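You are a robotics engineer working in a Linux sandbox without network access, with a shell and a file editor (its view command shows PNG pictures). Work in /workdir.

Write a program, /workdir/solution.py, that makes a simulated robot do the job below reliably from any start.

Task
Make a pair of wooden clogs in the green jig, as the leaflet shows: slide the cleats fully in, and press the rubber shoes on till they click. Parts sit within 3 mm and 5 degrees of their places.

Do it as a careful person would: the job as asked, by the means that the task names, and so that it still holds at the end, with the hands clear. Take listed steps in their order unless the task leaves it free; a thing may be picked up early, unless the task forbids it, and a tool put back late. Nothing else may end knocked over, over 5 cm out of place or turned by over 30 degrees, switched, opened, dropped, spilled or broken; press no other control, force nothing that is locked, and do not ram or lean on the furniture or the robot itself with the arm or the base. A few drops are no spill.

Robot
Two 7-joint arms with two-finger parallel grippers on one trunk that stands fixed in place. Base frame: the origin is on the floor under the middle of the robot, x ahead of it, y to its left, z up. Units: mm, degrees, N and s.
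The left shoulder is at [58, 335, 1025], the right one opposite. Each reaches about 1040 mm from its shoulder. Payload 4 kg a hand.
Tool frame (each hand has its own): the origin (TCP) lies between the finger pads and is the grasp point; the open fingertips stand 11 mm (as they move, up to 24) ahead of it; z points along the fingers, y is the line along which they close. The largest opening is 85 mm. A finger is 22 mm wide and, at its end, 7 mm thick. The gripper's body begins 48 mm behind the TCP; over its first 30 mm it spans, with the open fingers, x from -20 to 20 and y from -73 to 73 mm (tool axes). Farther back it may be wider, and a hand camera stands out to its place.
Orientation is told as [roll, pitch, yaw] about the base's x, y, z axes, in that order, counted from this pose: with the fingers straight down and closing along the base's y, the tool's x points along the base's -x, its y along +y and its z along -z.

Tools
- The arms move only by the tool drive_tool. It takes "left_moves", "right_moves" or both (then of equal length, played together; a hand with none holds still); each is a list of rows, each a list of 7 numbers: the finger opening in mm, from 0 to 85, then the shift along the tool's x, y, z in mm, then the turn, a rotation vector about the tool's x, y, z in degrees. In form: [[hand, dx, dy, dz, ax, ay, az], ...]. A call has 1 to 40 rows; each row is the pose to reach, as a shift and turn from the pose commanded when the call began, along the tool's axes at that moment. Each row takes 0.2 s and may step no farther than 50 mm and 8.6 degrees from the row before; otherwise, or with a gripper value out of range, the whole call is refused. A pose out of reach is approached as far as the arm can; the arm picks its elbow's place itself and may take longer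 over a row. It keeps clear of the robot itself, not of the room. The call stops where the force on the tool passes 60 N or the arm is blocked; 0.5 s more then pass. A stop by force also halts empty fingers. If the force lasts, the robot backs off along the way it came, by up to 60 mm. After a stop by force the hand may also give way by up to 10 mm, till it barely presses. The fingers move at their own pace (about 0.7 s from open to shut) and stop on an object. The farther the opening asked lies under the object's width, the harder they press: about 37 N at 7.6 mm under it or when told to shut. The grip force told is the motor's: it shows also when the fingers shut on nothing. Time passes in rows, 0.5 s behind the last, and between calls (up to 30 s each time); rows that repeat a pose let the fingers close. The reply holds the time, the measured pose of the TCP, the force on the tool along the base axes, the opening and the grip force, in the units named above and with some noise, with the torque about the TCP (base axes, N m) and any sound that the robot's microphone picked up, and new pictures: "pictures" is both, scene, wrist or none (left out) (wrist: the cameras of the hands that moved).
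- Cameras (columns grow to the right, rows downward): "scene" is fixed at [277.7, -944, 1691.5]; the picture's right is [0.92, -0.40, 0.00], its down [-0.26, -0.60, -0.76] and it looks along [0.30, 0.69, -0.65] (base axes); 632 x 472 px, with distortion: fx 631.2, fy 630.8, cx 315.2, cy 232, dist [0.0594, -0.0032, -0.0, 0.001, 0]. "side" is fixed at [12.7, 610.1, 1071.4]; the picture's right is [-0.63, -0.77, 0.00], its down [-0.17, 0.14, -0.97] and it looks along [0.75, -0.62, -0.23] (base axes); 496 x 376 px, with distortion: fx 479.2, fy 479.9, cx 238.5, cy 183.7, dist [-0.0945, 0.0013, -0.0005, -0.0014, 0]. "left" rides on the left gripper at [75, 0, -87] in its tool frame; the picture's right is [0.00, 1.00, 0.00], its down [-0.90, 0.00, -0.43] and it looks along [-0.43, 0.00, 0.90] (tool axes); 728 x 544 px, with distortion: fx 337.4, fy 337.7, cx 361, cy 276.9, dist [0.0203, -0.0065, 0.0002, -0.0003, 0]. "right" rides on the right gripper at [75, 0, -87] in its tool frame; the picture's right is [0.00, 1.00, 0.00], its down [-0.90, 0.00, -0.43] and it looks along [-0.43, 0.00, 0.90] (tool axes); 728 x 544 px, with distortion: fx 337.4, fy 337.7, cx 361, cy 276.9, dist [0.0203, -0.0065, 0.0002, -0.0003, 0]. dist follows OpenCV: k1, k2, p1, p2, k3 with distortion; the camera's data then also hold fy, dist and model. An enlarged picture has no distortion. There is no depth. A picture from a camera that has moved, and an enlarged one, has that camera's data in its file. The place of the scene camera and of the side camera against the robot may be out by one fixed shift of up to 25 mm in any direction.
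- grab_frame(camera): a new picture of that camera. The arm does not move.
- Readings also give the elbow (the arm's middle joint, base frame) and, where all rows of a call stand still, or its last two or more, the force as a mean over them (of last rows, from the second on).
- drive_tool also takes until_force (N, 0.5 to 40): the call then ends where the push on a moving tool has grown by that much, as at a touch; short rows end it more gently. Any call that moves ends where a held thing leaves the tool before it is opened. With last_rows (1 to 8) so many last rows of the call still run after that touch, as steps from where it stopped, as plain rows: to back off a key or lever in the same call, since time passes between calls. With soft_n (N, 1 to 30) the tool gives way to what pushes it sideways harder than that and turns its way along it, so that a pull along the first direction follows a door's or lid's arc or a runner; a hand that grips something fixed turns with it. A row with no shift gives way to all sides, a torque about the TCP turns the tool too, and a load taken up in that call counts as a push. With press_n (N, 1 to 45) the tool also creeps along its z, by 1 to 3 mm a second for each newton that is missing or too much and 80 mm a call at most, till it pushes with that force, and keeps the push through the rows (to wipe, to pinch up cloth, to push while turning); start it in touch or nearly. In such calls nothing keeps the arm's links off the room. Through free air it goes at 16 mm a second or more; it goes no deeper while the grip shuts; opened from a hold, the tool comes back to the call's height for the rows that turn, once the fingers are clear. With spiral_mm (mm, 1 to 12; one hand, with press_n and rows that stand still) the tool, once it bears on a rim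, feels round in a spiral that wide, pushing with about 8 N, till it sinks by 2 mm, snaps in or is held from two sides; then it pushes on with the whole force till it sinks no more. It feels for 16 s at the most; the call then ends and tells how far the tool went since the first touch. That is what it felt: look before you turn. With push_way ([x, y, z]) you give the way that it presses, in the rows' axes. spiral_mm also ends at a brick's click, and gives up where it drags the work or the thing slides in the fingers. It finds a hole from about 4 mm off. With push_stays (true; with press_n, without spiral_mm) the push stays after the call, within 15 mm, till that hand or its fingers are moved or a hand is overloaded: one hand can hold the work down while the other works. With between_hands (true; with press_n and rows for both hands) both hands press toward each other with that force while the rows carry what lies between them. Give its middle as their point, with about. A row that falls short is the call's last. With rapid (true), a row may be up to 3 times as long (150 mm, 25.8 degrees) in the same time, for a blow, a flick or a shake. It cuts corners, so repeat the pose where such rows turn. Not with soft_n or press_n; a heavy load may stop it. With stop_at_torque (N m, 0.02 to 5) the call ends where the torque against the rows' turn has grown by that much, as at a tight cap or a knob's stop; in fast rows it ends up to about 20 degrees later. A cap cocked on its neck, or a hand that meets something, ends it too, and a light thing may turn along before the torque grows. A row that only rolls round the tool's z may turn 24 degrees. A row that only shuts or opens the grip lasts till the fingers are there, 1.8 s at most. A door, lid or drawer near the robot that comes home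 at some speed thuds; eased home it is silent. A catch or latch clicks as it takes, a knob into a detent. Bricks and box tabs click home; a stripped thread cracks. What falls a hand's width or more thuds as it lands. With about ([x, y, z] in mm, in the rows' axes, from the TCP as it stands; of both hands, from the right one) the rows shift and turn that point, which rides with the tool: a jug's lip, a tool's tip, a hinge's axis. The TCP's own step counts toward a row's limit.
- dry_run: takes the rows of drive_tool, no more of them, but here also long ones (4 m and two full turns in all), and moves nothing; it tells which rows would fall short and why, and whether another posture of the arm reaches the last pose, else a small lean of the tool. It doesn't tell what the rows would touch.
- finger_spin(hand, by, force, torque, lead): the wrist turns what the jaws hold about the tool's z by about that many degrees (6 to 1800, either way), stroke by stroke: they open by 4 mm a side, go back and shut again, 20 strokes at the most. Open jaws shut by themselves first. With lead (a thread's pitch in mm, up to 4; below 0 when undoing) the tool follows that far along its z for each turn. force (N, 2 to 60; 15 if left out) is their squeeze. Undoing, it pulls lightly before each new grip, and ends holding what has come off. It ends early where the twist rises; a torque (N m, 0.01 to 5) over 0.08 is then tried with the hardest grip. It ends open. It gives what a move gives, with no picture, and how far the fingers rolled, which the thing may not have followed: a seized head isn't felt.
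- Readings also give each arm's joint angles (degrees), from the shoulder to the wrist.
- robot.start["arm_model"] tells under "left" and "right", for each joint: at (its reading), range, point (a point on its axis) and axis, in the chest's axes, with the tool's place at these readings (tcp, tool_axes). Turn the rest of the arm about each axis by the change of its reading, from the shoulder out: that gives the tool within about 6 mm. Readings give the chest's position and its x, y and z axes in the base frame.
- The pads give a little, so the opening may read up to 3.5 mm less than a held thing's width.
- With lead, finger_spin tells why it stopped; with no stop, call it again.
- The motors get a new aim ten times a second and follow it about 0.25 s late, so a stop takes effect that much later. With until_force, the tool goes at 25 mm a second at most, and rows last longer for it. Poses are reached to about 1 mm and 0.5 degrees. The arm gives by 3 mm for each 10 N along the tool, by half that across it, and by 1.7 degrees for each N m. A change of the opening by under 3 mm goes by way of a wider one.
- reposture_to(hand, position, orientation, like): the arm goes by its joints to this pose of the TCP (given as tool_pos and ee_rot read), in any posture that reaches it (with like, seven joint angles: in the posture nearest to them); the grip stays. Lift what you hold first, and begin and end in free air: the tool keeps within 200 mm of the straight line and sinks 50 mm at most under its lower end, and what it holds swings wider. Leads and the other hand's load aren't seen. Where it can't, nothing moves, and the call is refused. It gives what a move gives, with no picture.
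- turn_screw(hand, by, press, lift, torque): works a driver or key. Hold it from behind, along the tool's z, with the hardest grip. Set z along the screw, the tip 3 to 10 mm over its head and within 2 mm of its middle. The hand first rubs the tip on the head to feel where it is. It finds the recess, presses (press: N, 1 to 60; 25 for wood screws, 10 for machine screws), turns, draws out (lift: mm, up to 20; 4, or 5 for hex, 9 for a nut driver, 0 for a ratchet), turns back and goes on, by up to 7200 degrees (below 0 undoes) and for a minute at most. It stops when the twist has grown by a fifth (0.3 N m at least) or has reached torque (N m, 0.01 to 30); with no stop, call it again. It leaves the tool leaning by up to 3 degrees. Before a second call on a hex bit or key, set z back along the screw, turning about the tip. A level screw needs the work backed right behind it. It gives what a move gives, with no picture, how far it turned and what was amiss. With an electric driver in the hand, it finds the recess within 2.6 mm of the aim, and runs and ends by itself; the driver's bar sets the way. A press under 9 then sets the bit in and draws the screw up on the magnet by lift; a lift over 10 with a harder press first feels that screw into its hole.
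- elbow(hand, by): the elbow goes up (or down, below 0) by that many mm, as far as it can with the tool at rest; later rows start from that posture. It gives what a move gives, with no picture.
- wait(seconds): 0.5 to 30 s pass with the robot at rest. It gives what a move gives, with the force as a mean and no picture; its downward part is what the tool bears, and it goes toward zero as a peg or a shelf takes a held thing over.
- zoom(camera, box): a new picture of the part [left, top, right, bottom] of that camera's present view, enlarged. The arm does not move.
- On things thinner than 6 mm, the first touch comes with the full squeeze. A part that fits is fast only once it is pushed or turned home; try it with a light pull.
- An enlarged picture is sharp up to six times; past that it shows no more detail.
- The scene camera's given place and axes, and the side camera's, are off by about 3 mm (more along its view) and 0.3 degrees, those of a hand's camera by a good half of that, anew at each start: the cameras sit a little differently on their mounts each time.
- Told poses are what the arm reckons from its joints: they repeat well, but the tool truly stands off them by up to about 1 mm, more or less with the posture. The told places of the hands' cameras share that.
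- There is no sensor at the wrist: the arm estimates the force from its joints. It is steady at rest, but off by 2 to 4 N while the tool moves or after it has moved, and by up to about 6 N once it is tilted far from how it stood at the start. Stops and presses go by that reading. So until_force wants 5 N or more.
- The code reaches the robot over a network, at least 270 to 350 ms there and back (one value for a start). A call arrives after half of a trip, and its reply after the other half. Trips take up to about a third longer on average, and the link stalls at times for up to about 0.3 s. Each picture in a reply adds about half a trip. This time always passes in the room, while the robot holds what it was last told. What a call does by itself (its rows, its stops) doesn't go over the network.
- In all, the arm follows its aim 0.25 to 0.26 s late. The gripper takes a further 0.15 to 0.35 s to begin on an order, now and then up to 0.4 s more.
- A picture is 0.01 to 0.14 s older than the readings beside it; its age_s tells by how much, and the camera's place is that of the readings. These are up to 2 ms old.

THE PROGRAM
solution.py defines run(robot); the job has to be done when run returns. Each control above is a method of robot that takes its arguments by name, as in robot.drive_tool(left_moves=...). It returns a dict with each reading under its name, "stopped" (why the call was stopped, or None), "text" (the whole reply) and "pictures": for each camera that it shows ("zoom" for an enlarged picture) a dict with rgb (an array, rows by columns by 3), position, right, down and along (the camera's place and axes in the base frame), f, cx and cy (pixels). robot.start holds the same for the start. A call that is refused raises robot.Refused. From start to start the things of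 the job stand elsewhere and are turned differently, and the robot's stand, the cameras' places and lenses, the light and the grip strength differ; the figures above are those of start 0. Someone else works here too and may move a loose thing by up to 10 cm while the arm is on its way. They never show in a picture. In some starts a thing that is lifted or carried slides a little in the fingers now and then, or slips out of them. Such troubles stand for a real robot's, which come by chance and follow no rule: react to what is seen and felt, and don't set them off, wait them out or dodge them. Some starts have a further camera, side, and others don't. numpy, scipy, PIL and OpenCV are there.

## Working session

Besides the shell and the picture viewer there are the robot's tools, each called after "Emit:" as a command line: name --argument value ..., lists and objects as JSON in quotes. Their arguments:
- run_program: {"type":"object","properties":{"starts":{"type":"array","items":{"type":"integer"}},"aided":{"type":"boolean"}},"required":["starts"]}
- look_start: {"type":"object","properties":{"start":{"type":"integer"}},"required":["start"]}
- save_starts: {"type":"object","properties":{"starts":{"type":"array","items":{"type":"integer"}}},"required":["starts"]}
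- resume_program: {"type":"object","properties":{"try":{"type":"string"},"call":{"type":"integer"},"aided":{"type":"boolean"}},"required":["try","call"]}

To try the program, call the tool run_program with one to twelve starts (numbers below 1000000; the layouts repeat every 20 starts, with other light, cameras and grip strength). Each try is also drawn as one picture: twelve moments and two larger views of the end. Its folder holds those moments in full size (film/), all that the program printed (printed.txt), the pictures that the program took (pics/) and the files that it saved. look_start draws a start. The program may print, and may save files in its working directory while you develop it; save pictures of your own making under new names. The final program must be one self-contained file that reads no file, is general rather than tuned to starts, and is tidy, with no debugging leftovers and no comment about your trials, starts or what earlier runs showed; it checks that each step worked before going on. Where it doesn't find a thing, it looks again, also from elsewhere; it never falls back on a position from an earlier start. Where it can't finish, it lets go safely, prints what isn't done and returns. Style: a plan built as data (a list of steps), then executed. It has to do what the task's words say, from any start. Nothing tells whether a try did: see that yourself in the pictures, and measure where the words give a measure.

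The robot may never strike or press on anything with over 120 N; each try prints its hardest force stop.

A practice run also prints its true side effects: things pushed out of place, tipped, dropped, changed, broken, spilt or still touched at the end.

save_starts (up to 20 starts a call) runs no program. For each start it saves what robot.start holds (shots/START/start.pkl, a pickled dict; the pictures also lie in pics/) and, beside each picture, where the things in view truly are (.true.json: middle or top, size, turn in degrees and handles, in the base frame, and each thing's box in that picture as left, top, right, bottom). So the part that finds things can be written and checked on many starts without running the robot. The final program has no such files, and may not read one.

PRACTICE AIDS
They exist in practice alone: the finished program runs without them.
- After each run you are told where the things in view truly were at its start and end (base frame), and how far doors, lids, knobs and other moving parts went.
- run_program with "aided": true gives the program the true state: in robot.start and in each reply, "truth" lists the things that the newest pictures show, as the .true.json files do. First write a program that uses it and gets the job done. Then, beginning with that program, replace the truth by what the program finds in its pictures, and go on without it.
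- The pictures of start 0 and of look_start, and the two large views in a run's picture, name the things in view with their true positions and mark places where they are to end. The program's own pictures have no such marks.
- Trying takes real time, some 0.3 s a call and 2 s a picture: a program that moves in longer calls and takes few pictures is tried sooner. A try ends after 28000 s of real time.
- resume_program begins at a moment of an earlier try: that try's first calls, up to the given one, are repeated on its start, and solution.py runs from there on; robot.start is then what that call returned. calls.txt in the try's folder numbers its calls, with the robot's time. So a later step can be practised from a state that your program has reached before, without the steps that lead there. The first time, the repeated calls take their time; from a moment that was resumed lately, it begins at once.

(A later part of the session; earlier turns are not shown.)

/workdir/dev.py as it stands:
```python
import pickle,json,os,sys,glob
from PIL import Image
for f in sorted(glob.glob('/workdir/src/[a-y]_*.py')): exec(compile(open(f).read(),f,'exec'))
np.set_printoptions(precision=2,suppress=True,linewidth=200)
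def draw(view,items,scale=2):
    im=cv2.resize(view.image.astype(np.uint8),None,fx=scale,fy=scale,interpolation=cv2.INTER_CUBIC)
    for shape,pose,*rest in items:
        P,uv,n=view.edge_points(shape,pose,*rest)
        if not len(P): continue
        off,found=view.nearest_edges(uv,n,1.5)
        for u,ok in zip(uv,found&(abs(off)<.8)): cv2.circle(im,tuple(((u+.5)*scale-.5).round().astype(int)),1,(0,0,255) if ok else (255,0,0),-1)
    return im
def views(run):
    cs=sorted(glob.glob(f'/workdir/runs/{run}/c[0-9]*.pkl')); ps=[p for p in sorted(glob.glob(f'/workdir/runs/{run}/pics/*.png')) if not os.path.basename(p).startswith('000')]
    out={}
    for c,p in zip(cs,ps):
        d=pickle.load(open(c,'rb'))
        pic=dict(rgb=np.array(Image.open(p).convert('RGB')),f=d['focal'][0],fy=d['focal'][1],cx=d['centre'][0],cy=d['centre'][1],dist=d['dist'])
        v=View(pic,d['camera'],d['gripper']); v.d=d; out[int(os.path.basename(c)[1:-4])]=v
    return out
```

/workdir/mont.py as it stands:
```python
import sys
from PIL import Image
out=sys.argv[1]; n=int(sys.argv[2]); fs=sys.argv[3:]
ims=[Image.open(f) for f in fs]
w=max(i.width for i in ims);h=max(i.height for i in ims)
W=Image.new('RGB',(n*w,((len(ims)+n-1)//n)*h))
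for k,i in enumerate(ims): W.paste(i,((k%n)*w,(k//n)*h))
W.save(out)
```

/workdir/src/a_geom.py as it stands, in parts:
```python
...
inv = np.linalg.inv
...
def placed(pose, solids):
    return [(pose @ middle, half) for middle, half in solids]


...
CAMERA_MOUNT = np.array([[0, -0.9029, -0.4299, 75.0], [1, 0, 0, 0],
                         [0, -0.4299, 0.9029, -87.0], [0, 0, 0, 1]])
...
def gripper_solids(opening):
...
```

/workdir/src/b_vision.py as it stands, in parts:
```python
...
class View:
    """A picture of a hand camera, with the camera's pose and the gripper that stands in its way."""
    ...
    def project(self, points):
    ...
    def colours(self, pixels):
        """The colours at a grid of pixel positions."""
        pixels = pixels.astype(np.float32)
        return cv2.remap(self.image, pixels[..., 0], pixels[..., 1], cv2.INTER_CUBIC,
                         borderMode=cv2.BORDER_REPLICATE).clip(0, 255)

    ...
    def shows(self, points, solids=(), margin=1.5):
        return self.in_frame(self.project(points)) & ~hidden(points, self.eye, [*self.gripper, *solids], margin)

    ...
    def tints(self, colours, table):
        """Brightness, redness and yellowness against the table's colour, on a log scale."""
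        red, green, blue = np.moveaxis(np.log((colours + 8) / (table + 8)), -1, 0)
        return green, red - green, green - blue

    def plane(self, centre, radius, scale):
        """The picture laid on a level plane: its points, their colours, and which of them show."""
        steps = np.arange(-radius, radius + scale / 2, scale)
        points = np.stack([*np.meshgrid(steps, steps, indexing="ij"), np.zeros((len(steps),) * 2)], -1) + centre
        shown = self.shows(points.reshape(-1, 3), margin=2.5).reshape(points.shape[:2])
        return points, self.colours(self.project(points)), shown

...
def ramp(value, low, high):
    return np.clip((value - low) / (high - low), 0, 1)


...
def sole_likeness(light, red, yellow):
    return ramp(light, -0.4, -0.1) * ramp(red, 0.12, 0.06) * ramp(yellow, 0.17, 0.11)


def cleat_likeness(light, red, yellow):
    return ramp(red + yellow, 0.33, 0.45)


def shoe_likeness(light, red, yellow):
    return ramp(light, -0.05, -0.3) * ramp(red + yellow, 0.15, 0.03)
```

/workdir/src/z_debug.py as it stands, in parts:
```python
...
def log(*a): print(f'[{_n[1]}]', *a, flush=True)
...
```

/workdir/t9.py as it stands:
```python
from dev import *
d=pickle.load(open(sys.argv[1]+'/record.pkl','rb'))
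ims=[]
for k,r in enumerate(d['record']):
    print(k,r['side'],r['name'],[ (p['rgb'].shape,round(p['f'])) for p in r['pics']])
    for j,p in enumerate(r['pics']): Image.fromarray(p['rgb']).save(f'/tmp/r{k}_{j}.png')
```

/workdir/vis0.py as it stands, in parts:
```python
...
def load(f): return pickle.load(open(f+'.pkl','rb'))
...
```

```bash
cd /workdir && rm /tmp/r*_?.png; grep -i trouble runs/013_start103/printed.txt; python3 t9.py runs/013_start103;  python3 mont.py /tmp/m.png 3 /tmp/r0_0.png /tmp/r1_0.png /tmp/r2_0.png /tmp/r12_0.png /tmp/r13_0.png /tmp/r14_0.png; python3 mont.py /tmp/m2.png 3 /tmp/r6_1.png /tmp/r7_1.png /tmp/r8_1.png /tmp/r9_1.png /tmp/r10_1.png /tmp/r11_1.png /tmp/r18_1.png /tmp/r19_1.png /tmp/r20_1.png
```

```text
0 left survey [((544, 728, 3), 337)]
1 left survey [((544, 728, 3), 337)]
2 left survey [((544, 728, 3), 337)]
3 left clog sole [737. 201. 781.] [((544, 728, 3), 337), ((543, 728, 3), 721)]
4 left clog sole [737. 201. 781.] [((544, 728, 3), 337), ((543, 728, 3), 722)]
5 left clog sole [737. 201. 781.] [((544, 728, 3), 337), ((543, 728, 3), 721)]
6 left rubber shoe [740.  90. 775.] [((544, 728, 3), 337), ((543, 728, 3), 1224)]
7 left rubber shoe [740.  90. 775.] [((544, 728, 3), 337), ((543, 728, 3), 1224)]
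8 left rubber shoe [740.  90. 775.] [((544, 728, 3), 337), ((543, 728, 3), 1224)]
9 left rubber shoe [713.  -1. 775.] [((544, 728, 3), 337), ((543, 728, 3), 1224)]
10 left rubber shoe [713.  -1. 775.] [((544, 728, 3), 337), ((543, 728, 3), 1224)]
11 left rubber shoe [713.  -1. 775.] [((544, 728, 3), 337), ((543, 728, 3), 1224)]
12 right survey [((544, 728, 3), 337)]
13 right survey [((544, 728, 3), 337)]
14 right survey [((544, 728, 3), 337)]
15 right rubber shoe [ 767. -252.  755.] [((544, 728, 3), 337), ((543, 728, 3), 1224)]
16 right rubber shoe [ 767. -252.  755.] [((544, 728, 3), 337), ((543, 728, 3), 1224)]
17 right rubber shoe [ 767. -252.  755.] [((544, 728, 3), 337), ((543, 728, 3), 1224)]
18 right rubber shoe [677. -91. 791.] [((544, 728, 3), 337), ((543, 728, 3), 1224)]
19 right rubber shoe [677. -91. 791.] [((544, 728, 3), 337), ((543, 728, 3), 1224)]
20 right rubber shoe [677. -91. 791.] [((544, 728, 3), 337), ((543, 728, 3), 1224)]
```

View /tmp/m.png

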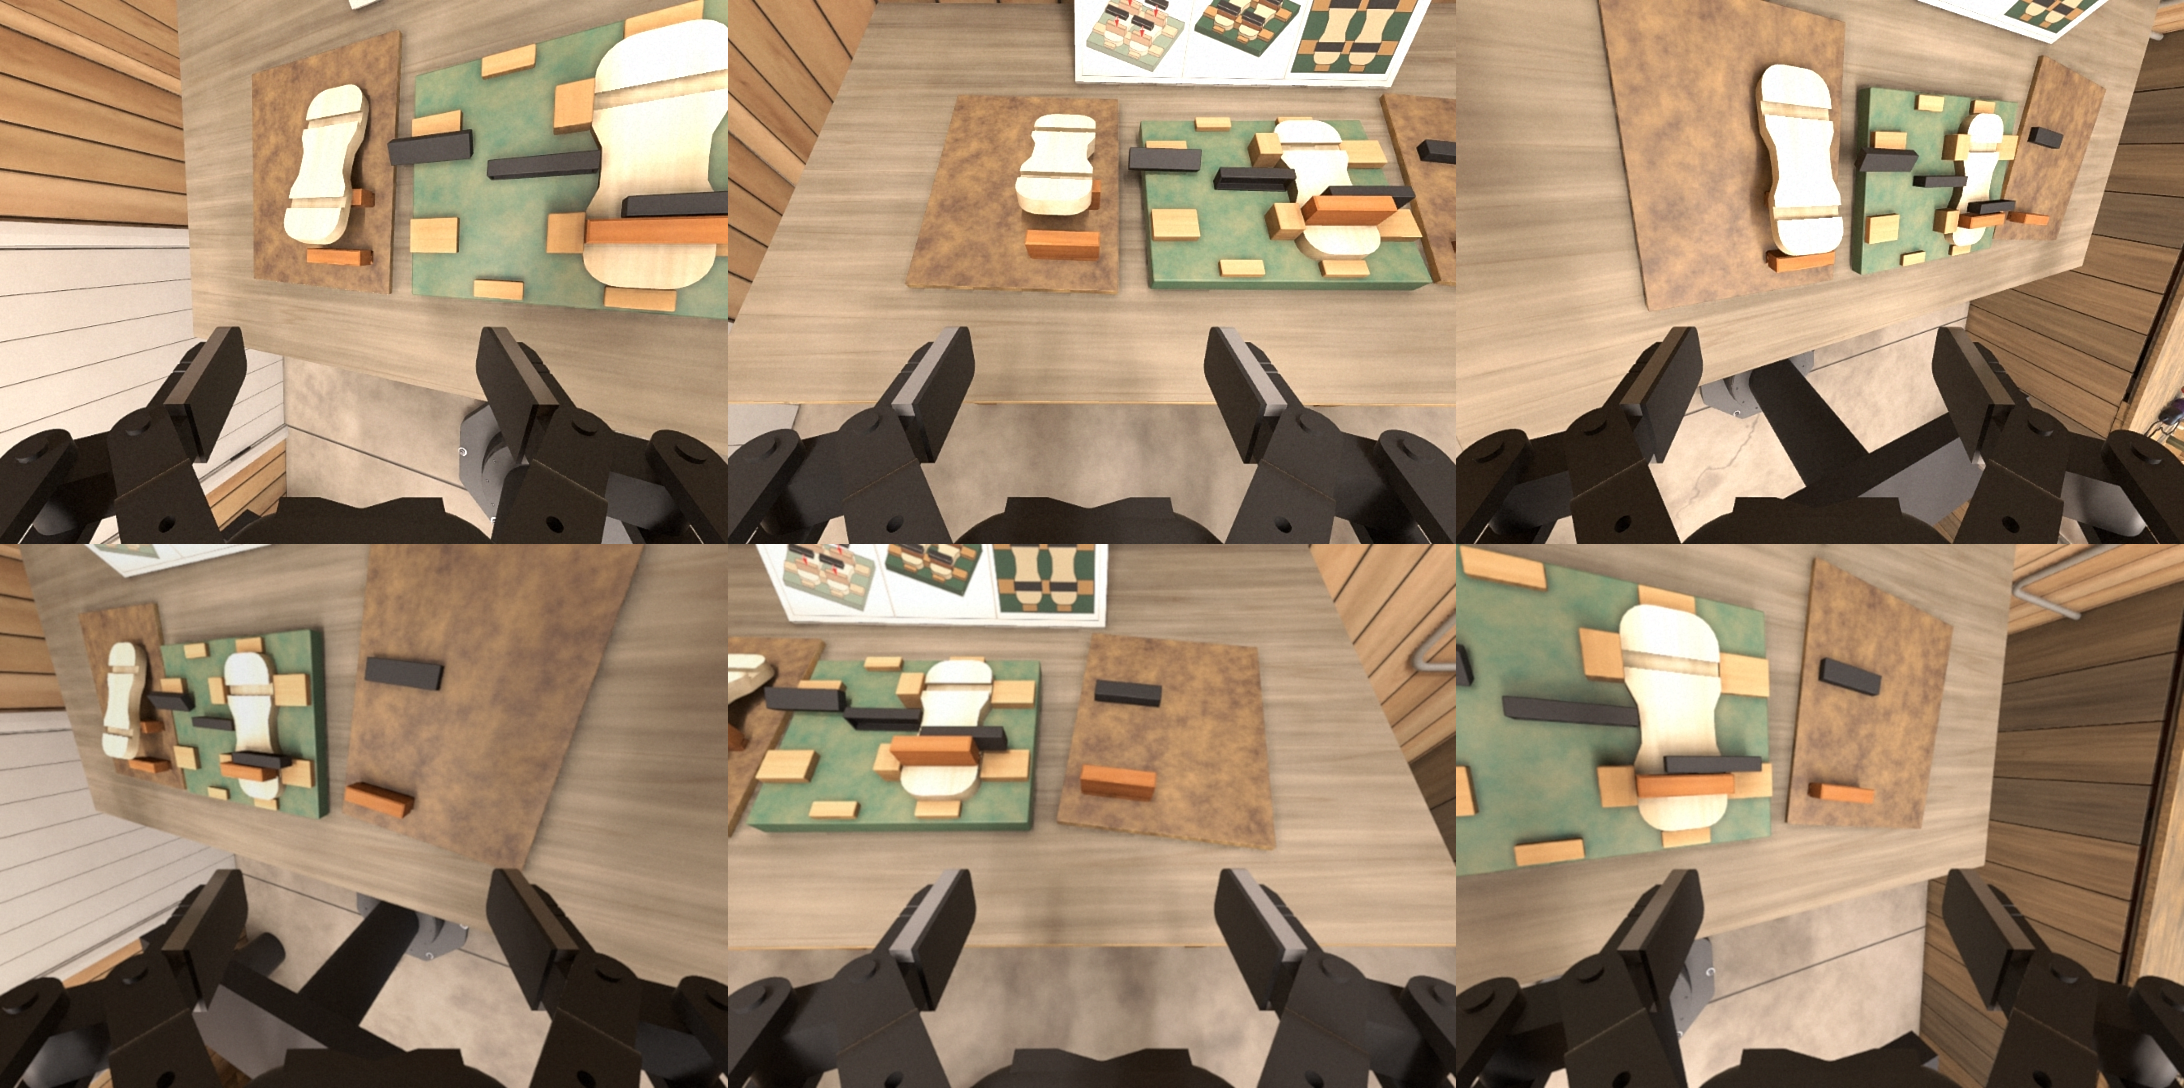

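View /tmp/m2.png

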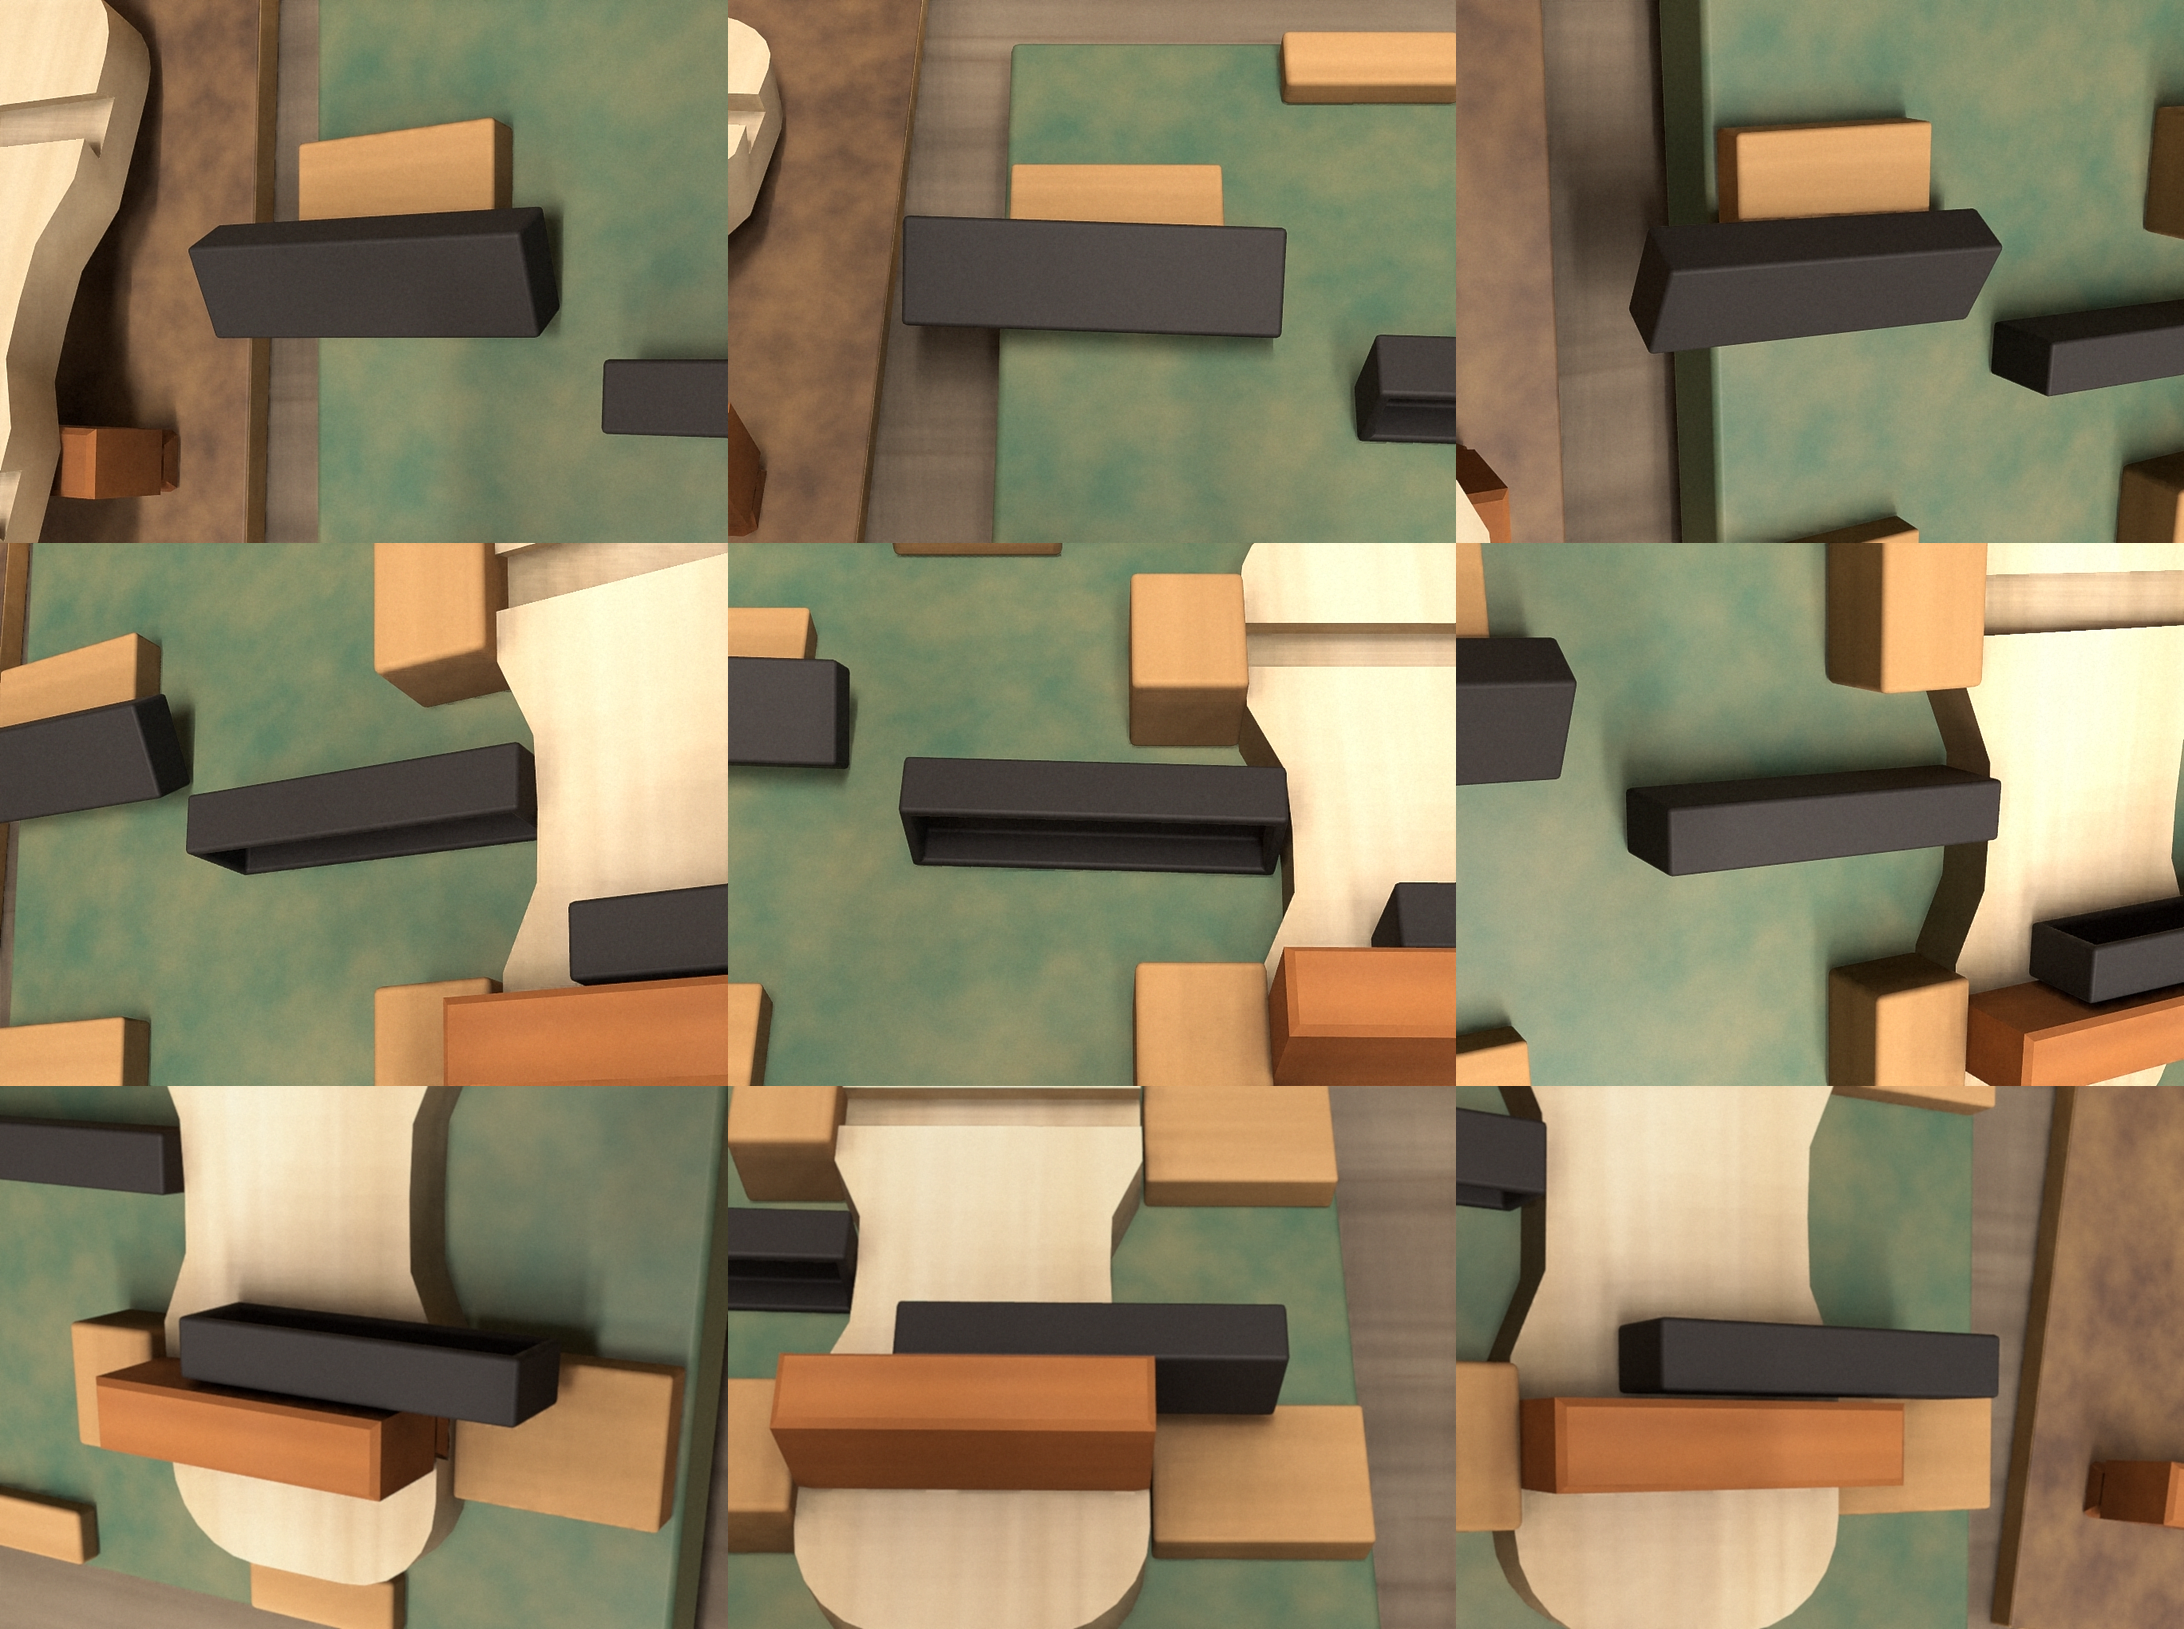

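```bash
cd /workdir && for r in 010_start101 010_start102 010_start103 012_start102 013_start103; do echo == $r; grep -E "push -[468]|push 4|CHECK|TROUBLE|=====" runs/$r/printed.txt | cut -c1-150 | sed -n '1,60p'; done | grep -v "sole" | head -130
```

```text
== 010_start101
[30] CHECK [ 0.29  0.61  0.56  0.14 -0.17 -0.02] 0.99
[49] CHECK [ 0.02 -0.24  1.75  0.08  0.04  0.04] 1.0
[50] ===== left near cleat
[59] TROUBLE the cleat does not sit well in the fingers
[81] push 4 [ 0.09  3.92 -0.1 ] [ 0.7 -0.6  3.1]
[82] push -4 [ 0.33  0.14 -0.2 ] [-2.2  3.6  4.5]
[86] CHECK [ 0.23  0.28  0.27  0.02 -0.06 -0.02] 0.9
[87] ===== left far cleat
[108] TROUBLE the cleat jams in its groove
[119] TROUBLE the cleat jams in its groove
[127] TROUBLE the cleat jams in its groove
[136] push 4 [-0.64  3.87 -0.3 ] [0.7 1.3 4.4]
[137] push -4 [-0.67  0.1  -0.21] [-3.2  4.9  4.1]
[141] CHECK [0.08 0.36 0.27 0.02 0.02 0.11] 1.0
[142] ===== right near cleat
[160] push 4 [-0.5   4.39  0.01] [ 0.7 -3.6  2.8]
[161] push -4 [-0.16 -0.05 -0.11] [-1.8 -6.4  3.1]
[165] CHECK [-0.07 -0.33 -0.11  0.01 -0.07 -0.22] 0.89
[166] ===== right far cleat
[186] push 4 [0.53 3.56 0.11] [-0.2 -1.   1.2]
[187] push -4 [ 0.09 -0.57  0.1 ] [-2.4 -5.2  2.4]
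[191] CHECK [-0.31  0.47 -0.2   0.17 -0.04 -0.19] 0.88
[192] ===== right near shoe
[210] CHECK [ 0.51  0.15 -1.43  0.01 -1.15  0.15] 1.0
[211] ===== right far shoe
[233] CHECK [-0.08  0.26 -1.31 -0.1  -1.33  0.04] 0.99
[234] ===== left near shoe
[250] CHECK [ 0.13  0.01 -0.9  -0.09 -1.03  0.25] 1.0
[251] ===== left far shoe
[267] CHECK [ 0.41 -0.07 -0.62 -0.14 -1.94  0.13] 0.94
== 010_start102
[30] CHECK [ 0.44  0.39  1.01 -0.18  0.05 -0.24] 1.0
[47] CHECK [ 0.6  -0.26  0.83 -0.06 -0.33  0.16] 1.0
[48] ===== left near cleat
[66] push 4 [-0.3   3.03  0.1 ] [1.7 0.1 3.9]
[67] push -4 [-0.46 -0.19  0.19] [-2.   4.2  4.6]
[71] CHECK [-0.36  0.09  0.01 -0.01  0.   -0.12] 0.8
[72] ===== left far cleat
[88] push 4 [-0.31  3.28 -0.1 ] [0.6 0.7 3.7]
[89] push -4 [-0.16 -0.1  -0.2 ] [-2.1  4.6  4.9]
[93] CHECK [-0.23  0.16  0.16  0.02  0.04 -0.05] 0.91
[94] ===== right near cleat
[113] push 4 [0.15 3.9  0.1 ] [-0.5 -1.3  1.5]
[114] push -4 [-0.13 -0.08 -0.1 ] [-2.3 -6.7  2. ]
[118] CHECK [-0.01 -0.09  0.11  0.07  0.47 -0.01] 0.87
[119] ===== right far cleat
[139] push 4 [0.08 5.02 0.19] [-1.  -3.9  2.5]
[140] push -4 [-0.02 -0.46  0.19] [-1.9 -6.1  4.9]
[144] CHECK [0.03 0.3  0.1  0.03 0.46 0.  ] 0.87
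[145] ===== right near shoe
[161] CHECK [-0.37 -0.27 -1.14  0.01 -0.91 -0.03] 1.0
[162] ===== right far shoe
[178] CHECK [-0.39  0.2  -1.37  0.08 -1.09  0.26] 1.0
[179] ===== left near shoe
[199] CHECK [ 0.27 -0.07 -1.17  0.03 -0.77 -0.  ] 1.0
[200] ===== left far shoe
[224] CHECK [ 0.28 -0.03 -0.51  0.41 -0.17 -0.52] 0.95
== 010_start103
[30] CHECK [-0.12  0.52  0.64 -0.09 -0.07 -0.08] 1.0
[47] CHECK [ 0.02 -0.34  0.61  0.03  0.01 -0.21] 1.0
[48] ===== left near cleat
[65] push 4 [-0.39  3.38  0.11] [0.9 1.7 4.5]
[66] push -4 [-0.19 -0.15  0.19] [-1.3  7.5  7.1]
[70] CHECK [-0.56 -0.16  0.33 -0.01 -0.07  0.02] 0.99
[71] ===== left far cleat
[91] push 4 [ 0.67  4.27 -0.1 ] [-1.4  2.   5.1]
[92] push -4 [ 0.84 -0.11  0.09] [-1.9  5.7  4.8]
[96] CHECK [ 0.83  0.05  0.03  0.1   0.15 -0.04] 0.99
[97] ===== right near cleat
[115] push 4 [-0.44  4.46 -0.2 ] [ 1.4 -3.9  3.6]
[116] push -4 [-0.42 -0.06  0.2 ] [-1.1 -9.3  2.8]
[120] CHECK [-0.49 -0.43 -0.33 -0.33  0.39  0.23] 0.96
[121] ===== right far cleat
[144] push 4 [-0.18 10.72 -0.1 ] [-0.5 -1.2  0.8]
[145] push 4 [ 0.07  5.38 -0.29] [ 2.1 -4.2  1.8]
[146] push -4 [-0.01 -0.16 -0.2 ] [ 0.5 -6.7  2.9]
[150] CHECK [-0.35 -1.25 -0.27  0.46  0.31 -0.76] 0.96
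[151] ===== right near shoe
[167] CHECK [-0.05  0.04 -0.85 -0.01 -1.13  0.04] 1.0
[168] ===== right far shoe
[184] CHECK [ 0.18  0.2  -0.43  0.24 -0.18 -0.19] 0.91
[185] ===== left near shoe
[202] CHECK [ 0.39 -0.28 -1.27  0.07 -1.14  0.05] 1.0
[203] ===== left far shoe
[224] CHECK [-0.2   0.08 -0.72  0.35 -0.24 -0.22] 0.89
== 012_start102
[31] CHECK [ 0.18  0.54  1.07 -0.15  0.15  0.13] 1.0
[48] CHECK [ 0.85 -0.13  1.64  0.16 -0.21 -0.13] 1.0
[49] ===== left near cleat
[65] push 4 [-0.26  3.85 -0.01] [ 0.5 -0.1  4.3]
[66] push -4 [-0.47 -0.09 -0.01] [-1.7  5.3  4.9]
[70] CHECK [-0.84 -0.03  0.31  0.1   0.26  0.08] 0.82
== 013_start103
[32] CHECK [ 0.36  0.39  0.56 -0.15 -0.08  0.16] 1.0
[33] ===== right near cleat
[50] push 4 [0.06 3.41 0.2 ] [-0.4 -4.9  2.8]
[51] push -4 [ 0.11 -0.33  0.09] [-0.4 -8.2  2.5]
[55] CHECK [ 0.03  0.17 -0.15  0.02  0.2  -0.22] 0.85
```

```bash
cd /workdir && cat > t10.py <<'EOF'
from dev import *
def recs(run):
    d=pickle.load(open(f'runs/{run}/record.pkl','rb')); return d
def view(r,k=0): return View(r['pics'][k], r['pose']@r['mount'], placed(r['pose'],gripper_solids(r['opening'])))
if __name__=='__main__':
  rows=[]
  for run,ks in (('012_start102',(11,18)),('013_start103',(0,14))):
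    d=recs(run)
    for k in ks:
        r=d['record'][k]; v=view(r)
        t=v.tints(cv2.blur(v.image,(3,3)),d['table'][r['side']])
        print(run,k,d['table'][r['side']])
        a=np.stack([cleat_likeness(*t),sole_likeness(*t),shoe_likeness(*t)],-1)*255
        b=np.stack([ramp(t[1],0,.6),ramp(t[2],0,.8),0*t[0]],-1)*255
        rows.append(np.hstack([v.image[:380],a[:380],b[:380]]))
  Image.fromarray(np.vstack(rows).astype(np.uint8)).save('/tmp/m.png')
EOF
python3 t10.py
```

```text
012_start102 11 [140.33 124.36 107.34]
012_start102 18 [140.33 124.36 107.34]
013_start103 0 [191.68 164.67 134.45]
013_start103 14 [147.82 126.76 102.56]
```

View /tmp/m.png

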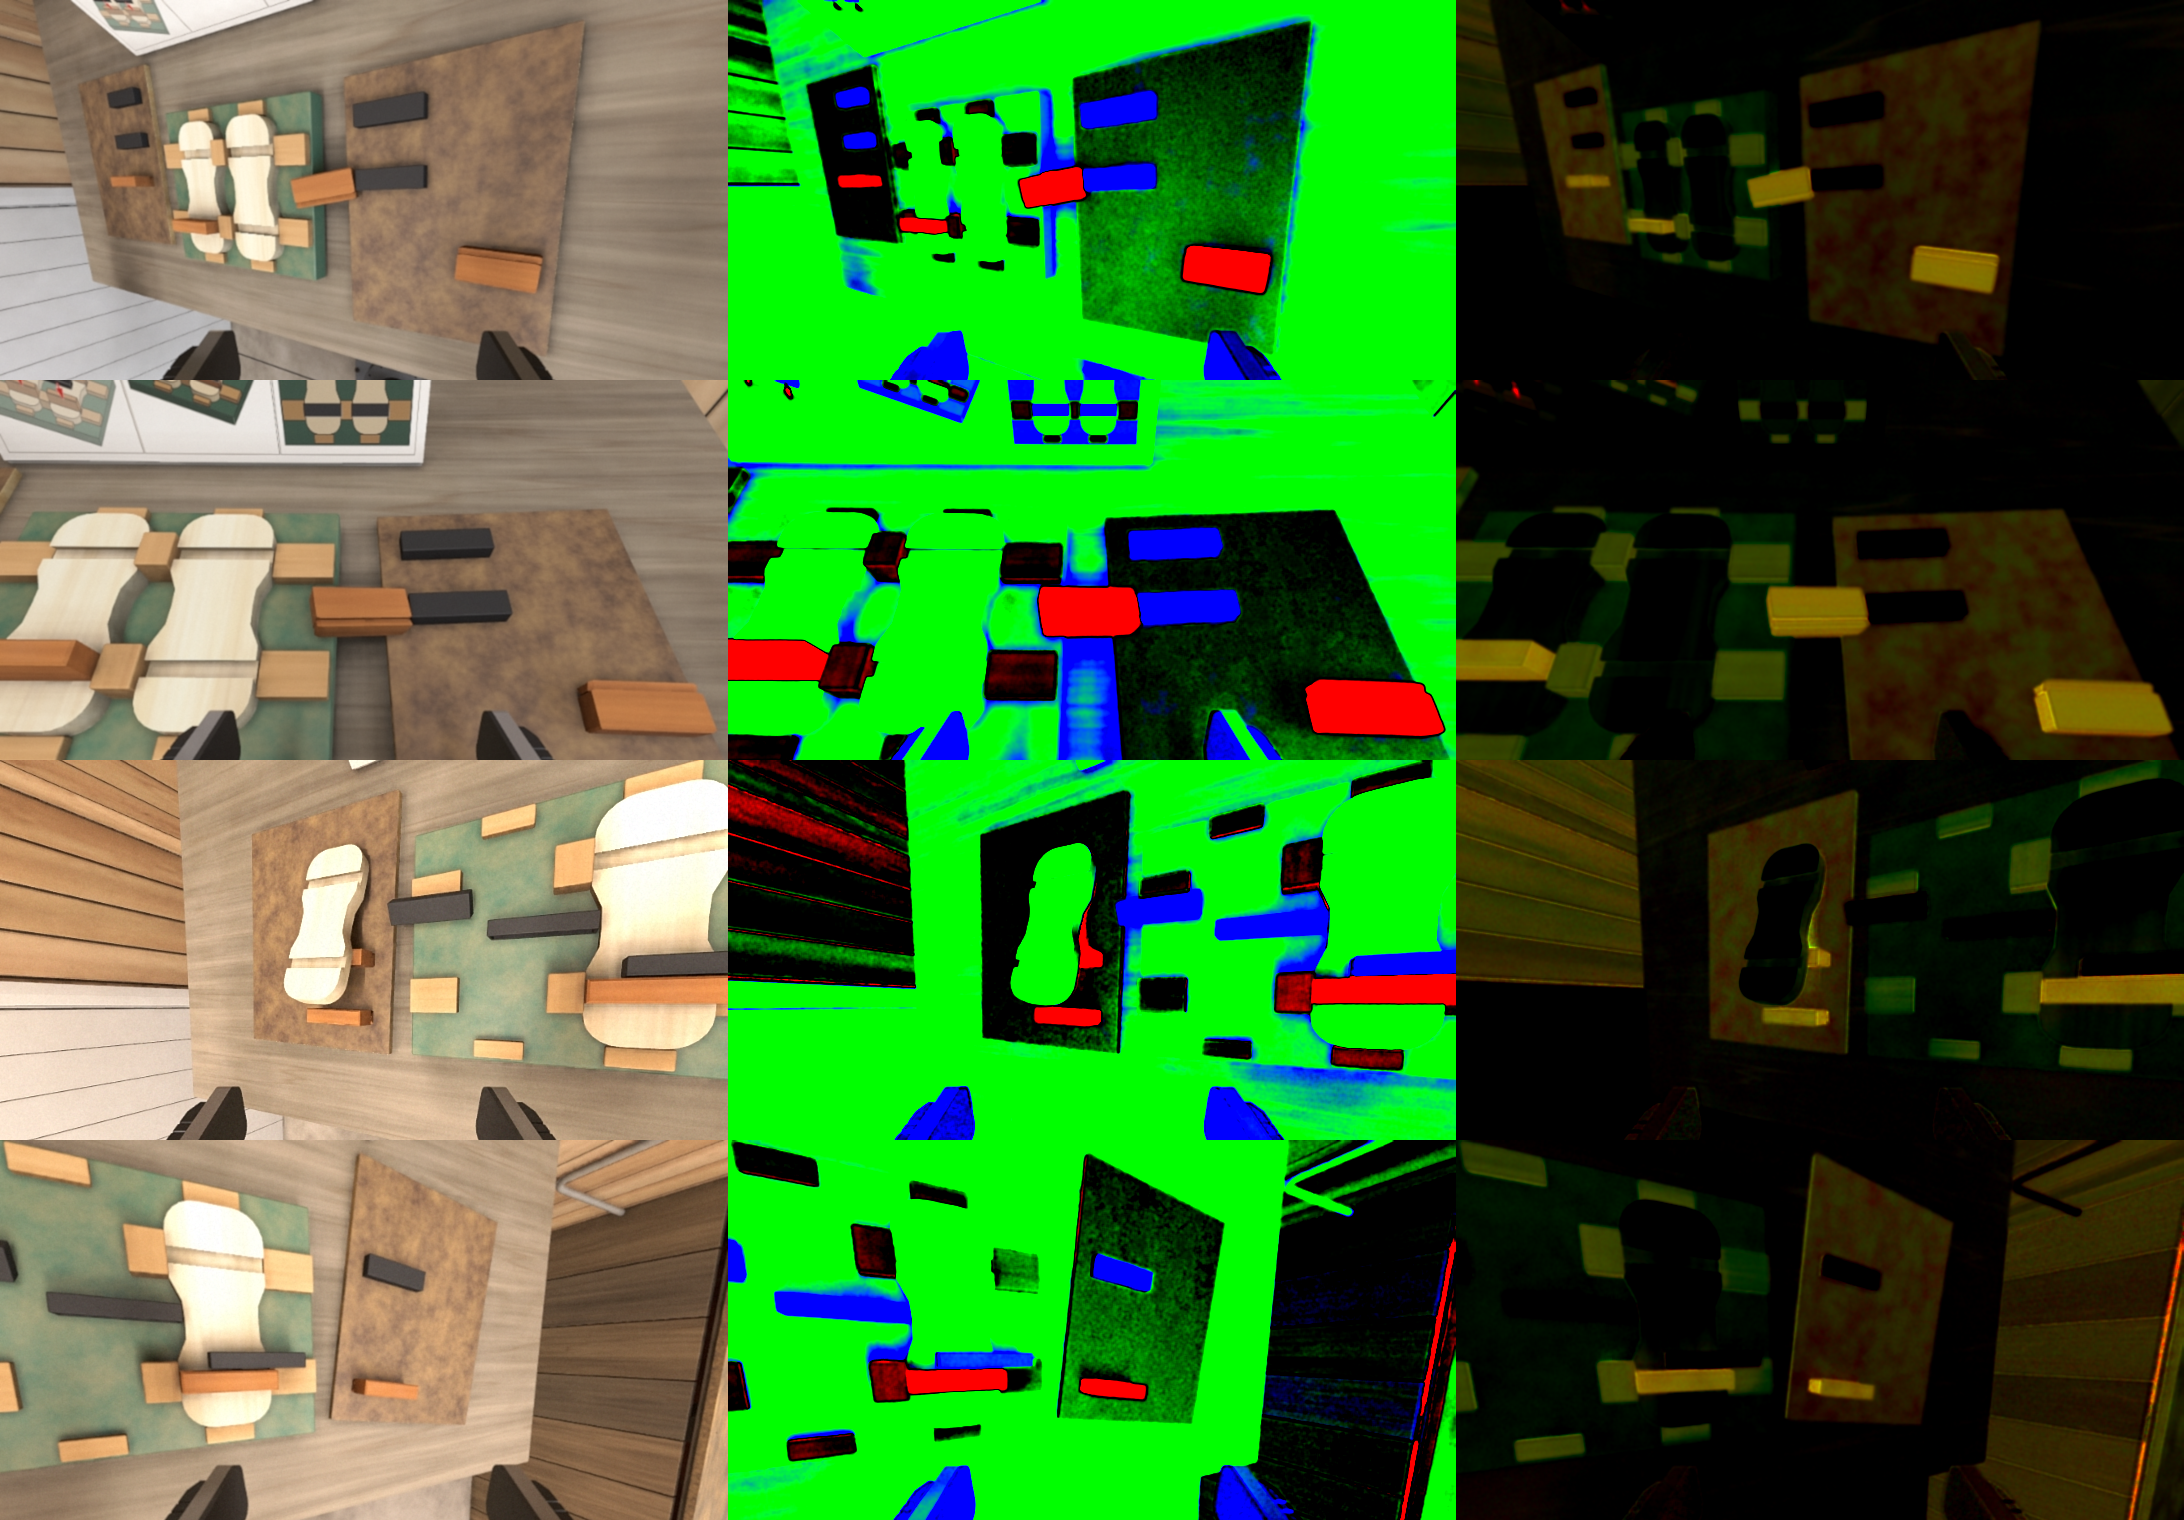

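```bash
cd /workdir && cp -r src src_v2 && cat > t11.py <<'EOF'
# brightness of things against the picture's own median over the work area
from dev import *
import glob
rows={}
for sd in sorted(glob.glob('shots/*')):
  for cam in ('left','right'):
    st=pickle.load(open(sd+'/start.pkl','rb')); p=st['pictures'][cam]
    tr=json.load(open(f'{sd}/pics/000_{cam}.true.json'))['things']
    C=np.eye(4); C[:3,:3]=np.c_[p['right'],p['down'],p['along']]; C[:3,3]=p['position']
    v=View(p,C,placed(C@inv(CAMERA_MOUNT),gripper_solids(85)))
    pts,col,shown=v.plane(np.array([707,-20+(190 if cam=='left' else -190),749.]),180,6)
    if shown.mean()<.3: continue
    med=np.median(col[shown],axis=0)
    _,c2,s2=v.plane(np.array([707-135,-20,740.]),120,4); strip=c2[27:34][s2[27:34]]
    if len(strip)<50: continue
    tab=np.median(strip,0)
    for t in tr:
        P=np.array([[*t['centre'][:2],t['foot_top_z'][1]]])
        if 'jig' in t['name']: P=np.array([[707,-20,764.]])
        if 'board' in t['name']: continue
        if not v.shows(P,margin=8)[0]: continue
        c=v.colours(v.project(P+np.array([[0,k,0] for k in range(-12,13,2)]))[None])[0].mean(0)
        l,r,y=v.tints(c,tab)
        rows.setdefault(t['name'],[]).append((np.log((c[1]+8)/(med[1]+8)),l,r,y))
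    rows.setdefault('table',[]).append((np.log((tab[1]+8)/(med[1]+8)),0,0,0))
for k,a in rows.items():
    a=np.array(a); print(k,len(a)); print(np.percentile(a,[0,5,50,95,100],axis=0).T)
EOF
python3 t11.py
```

```text
dovetailed cleat 143
[[-0.1  -0.06  0.04  0.12  0.14]
 [-0.3  -0.26 -0.13 -0.06 -0.02]
 [ 0.22  0.26  0.31  0.34  0.35]
 [ 0.27  0.29  0.33  0.35  0.36]]
table 61
[[0.11 0.12 0.17 0.23 0.24]
 [0.   0.   0.   0.   0.  ]
 [0.   0.   0.   0.   0.  ]
 [0.   0.   0.   0.   0.  ]]
clog sole 29
[[ 0.42  0.47  0.53  0.62  0.63]
 [ 0.3   0.31  0.37  0.47  0.5 ]
 [-0.15 -0.12 -0.01  0.01  0.01]
 [-0.15 -0.02  0.02  0.03  0.04]]
rubber shoe 41
[[-0.74 -0.73 -0.67 -0.62 -0.49]
 [-0.92 -0.9  -0.86 -0.77 -0.71]
 [-0.07 -0.07 -0.05 -0.04 -0.03]
 [-0.15 -0.14 -0.12 -0.11 -0.11]]
clog jig 1
[[ 0.11  0.11  0.11  0.11  0.11]
 [-0.04 -0.04 -0.04 -0.04 -0.04]
 [-0.22 -0.22 -0.22 -0.22 -0.22]
 [ 0.09  0.09  0.09  0.09  0.09]]
```

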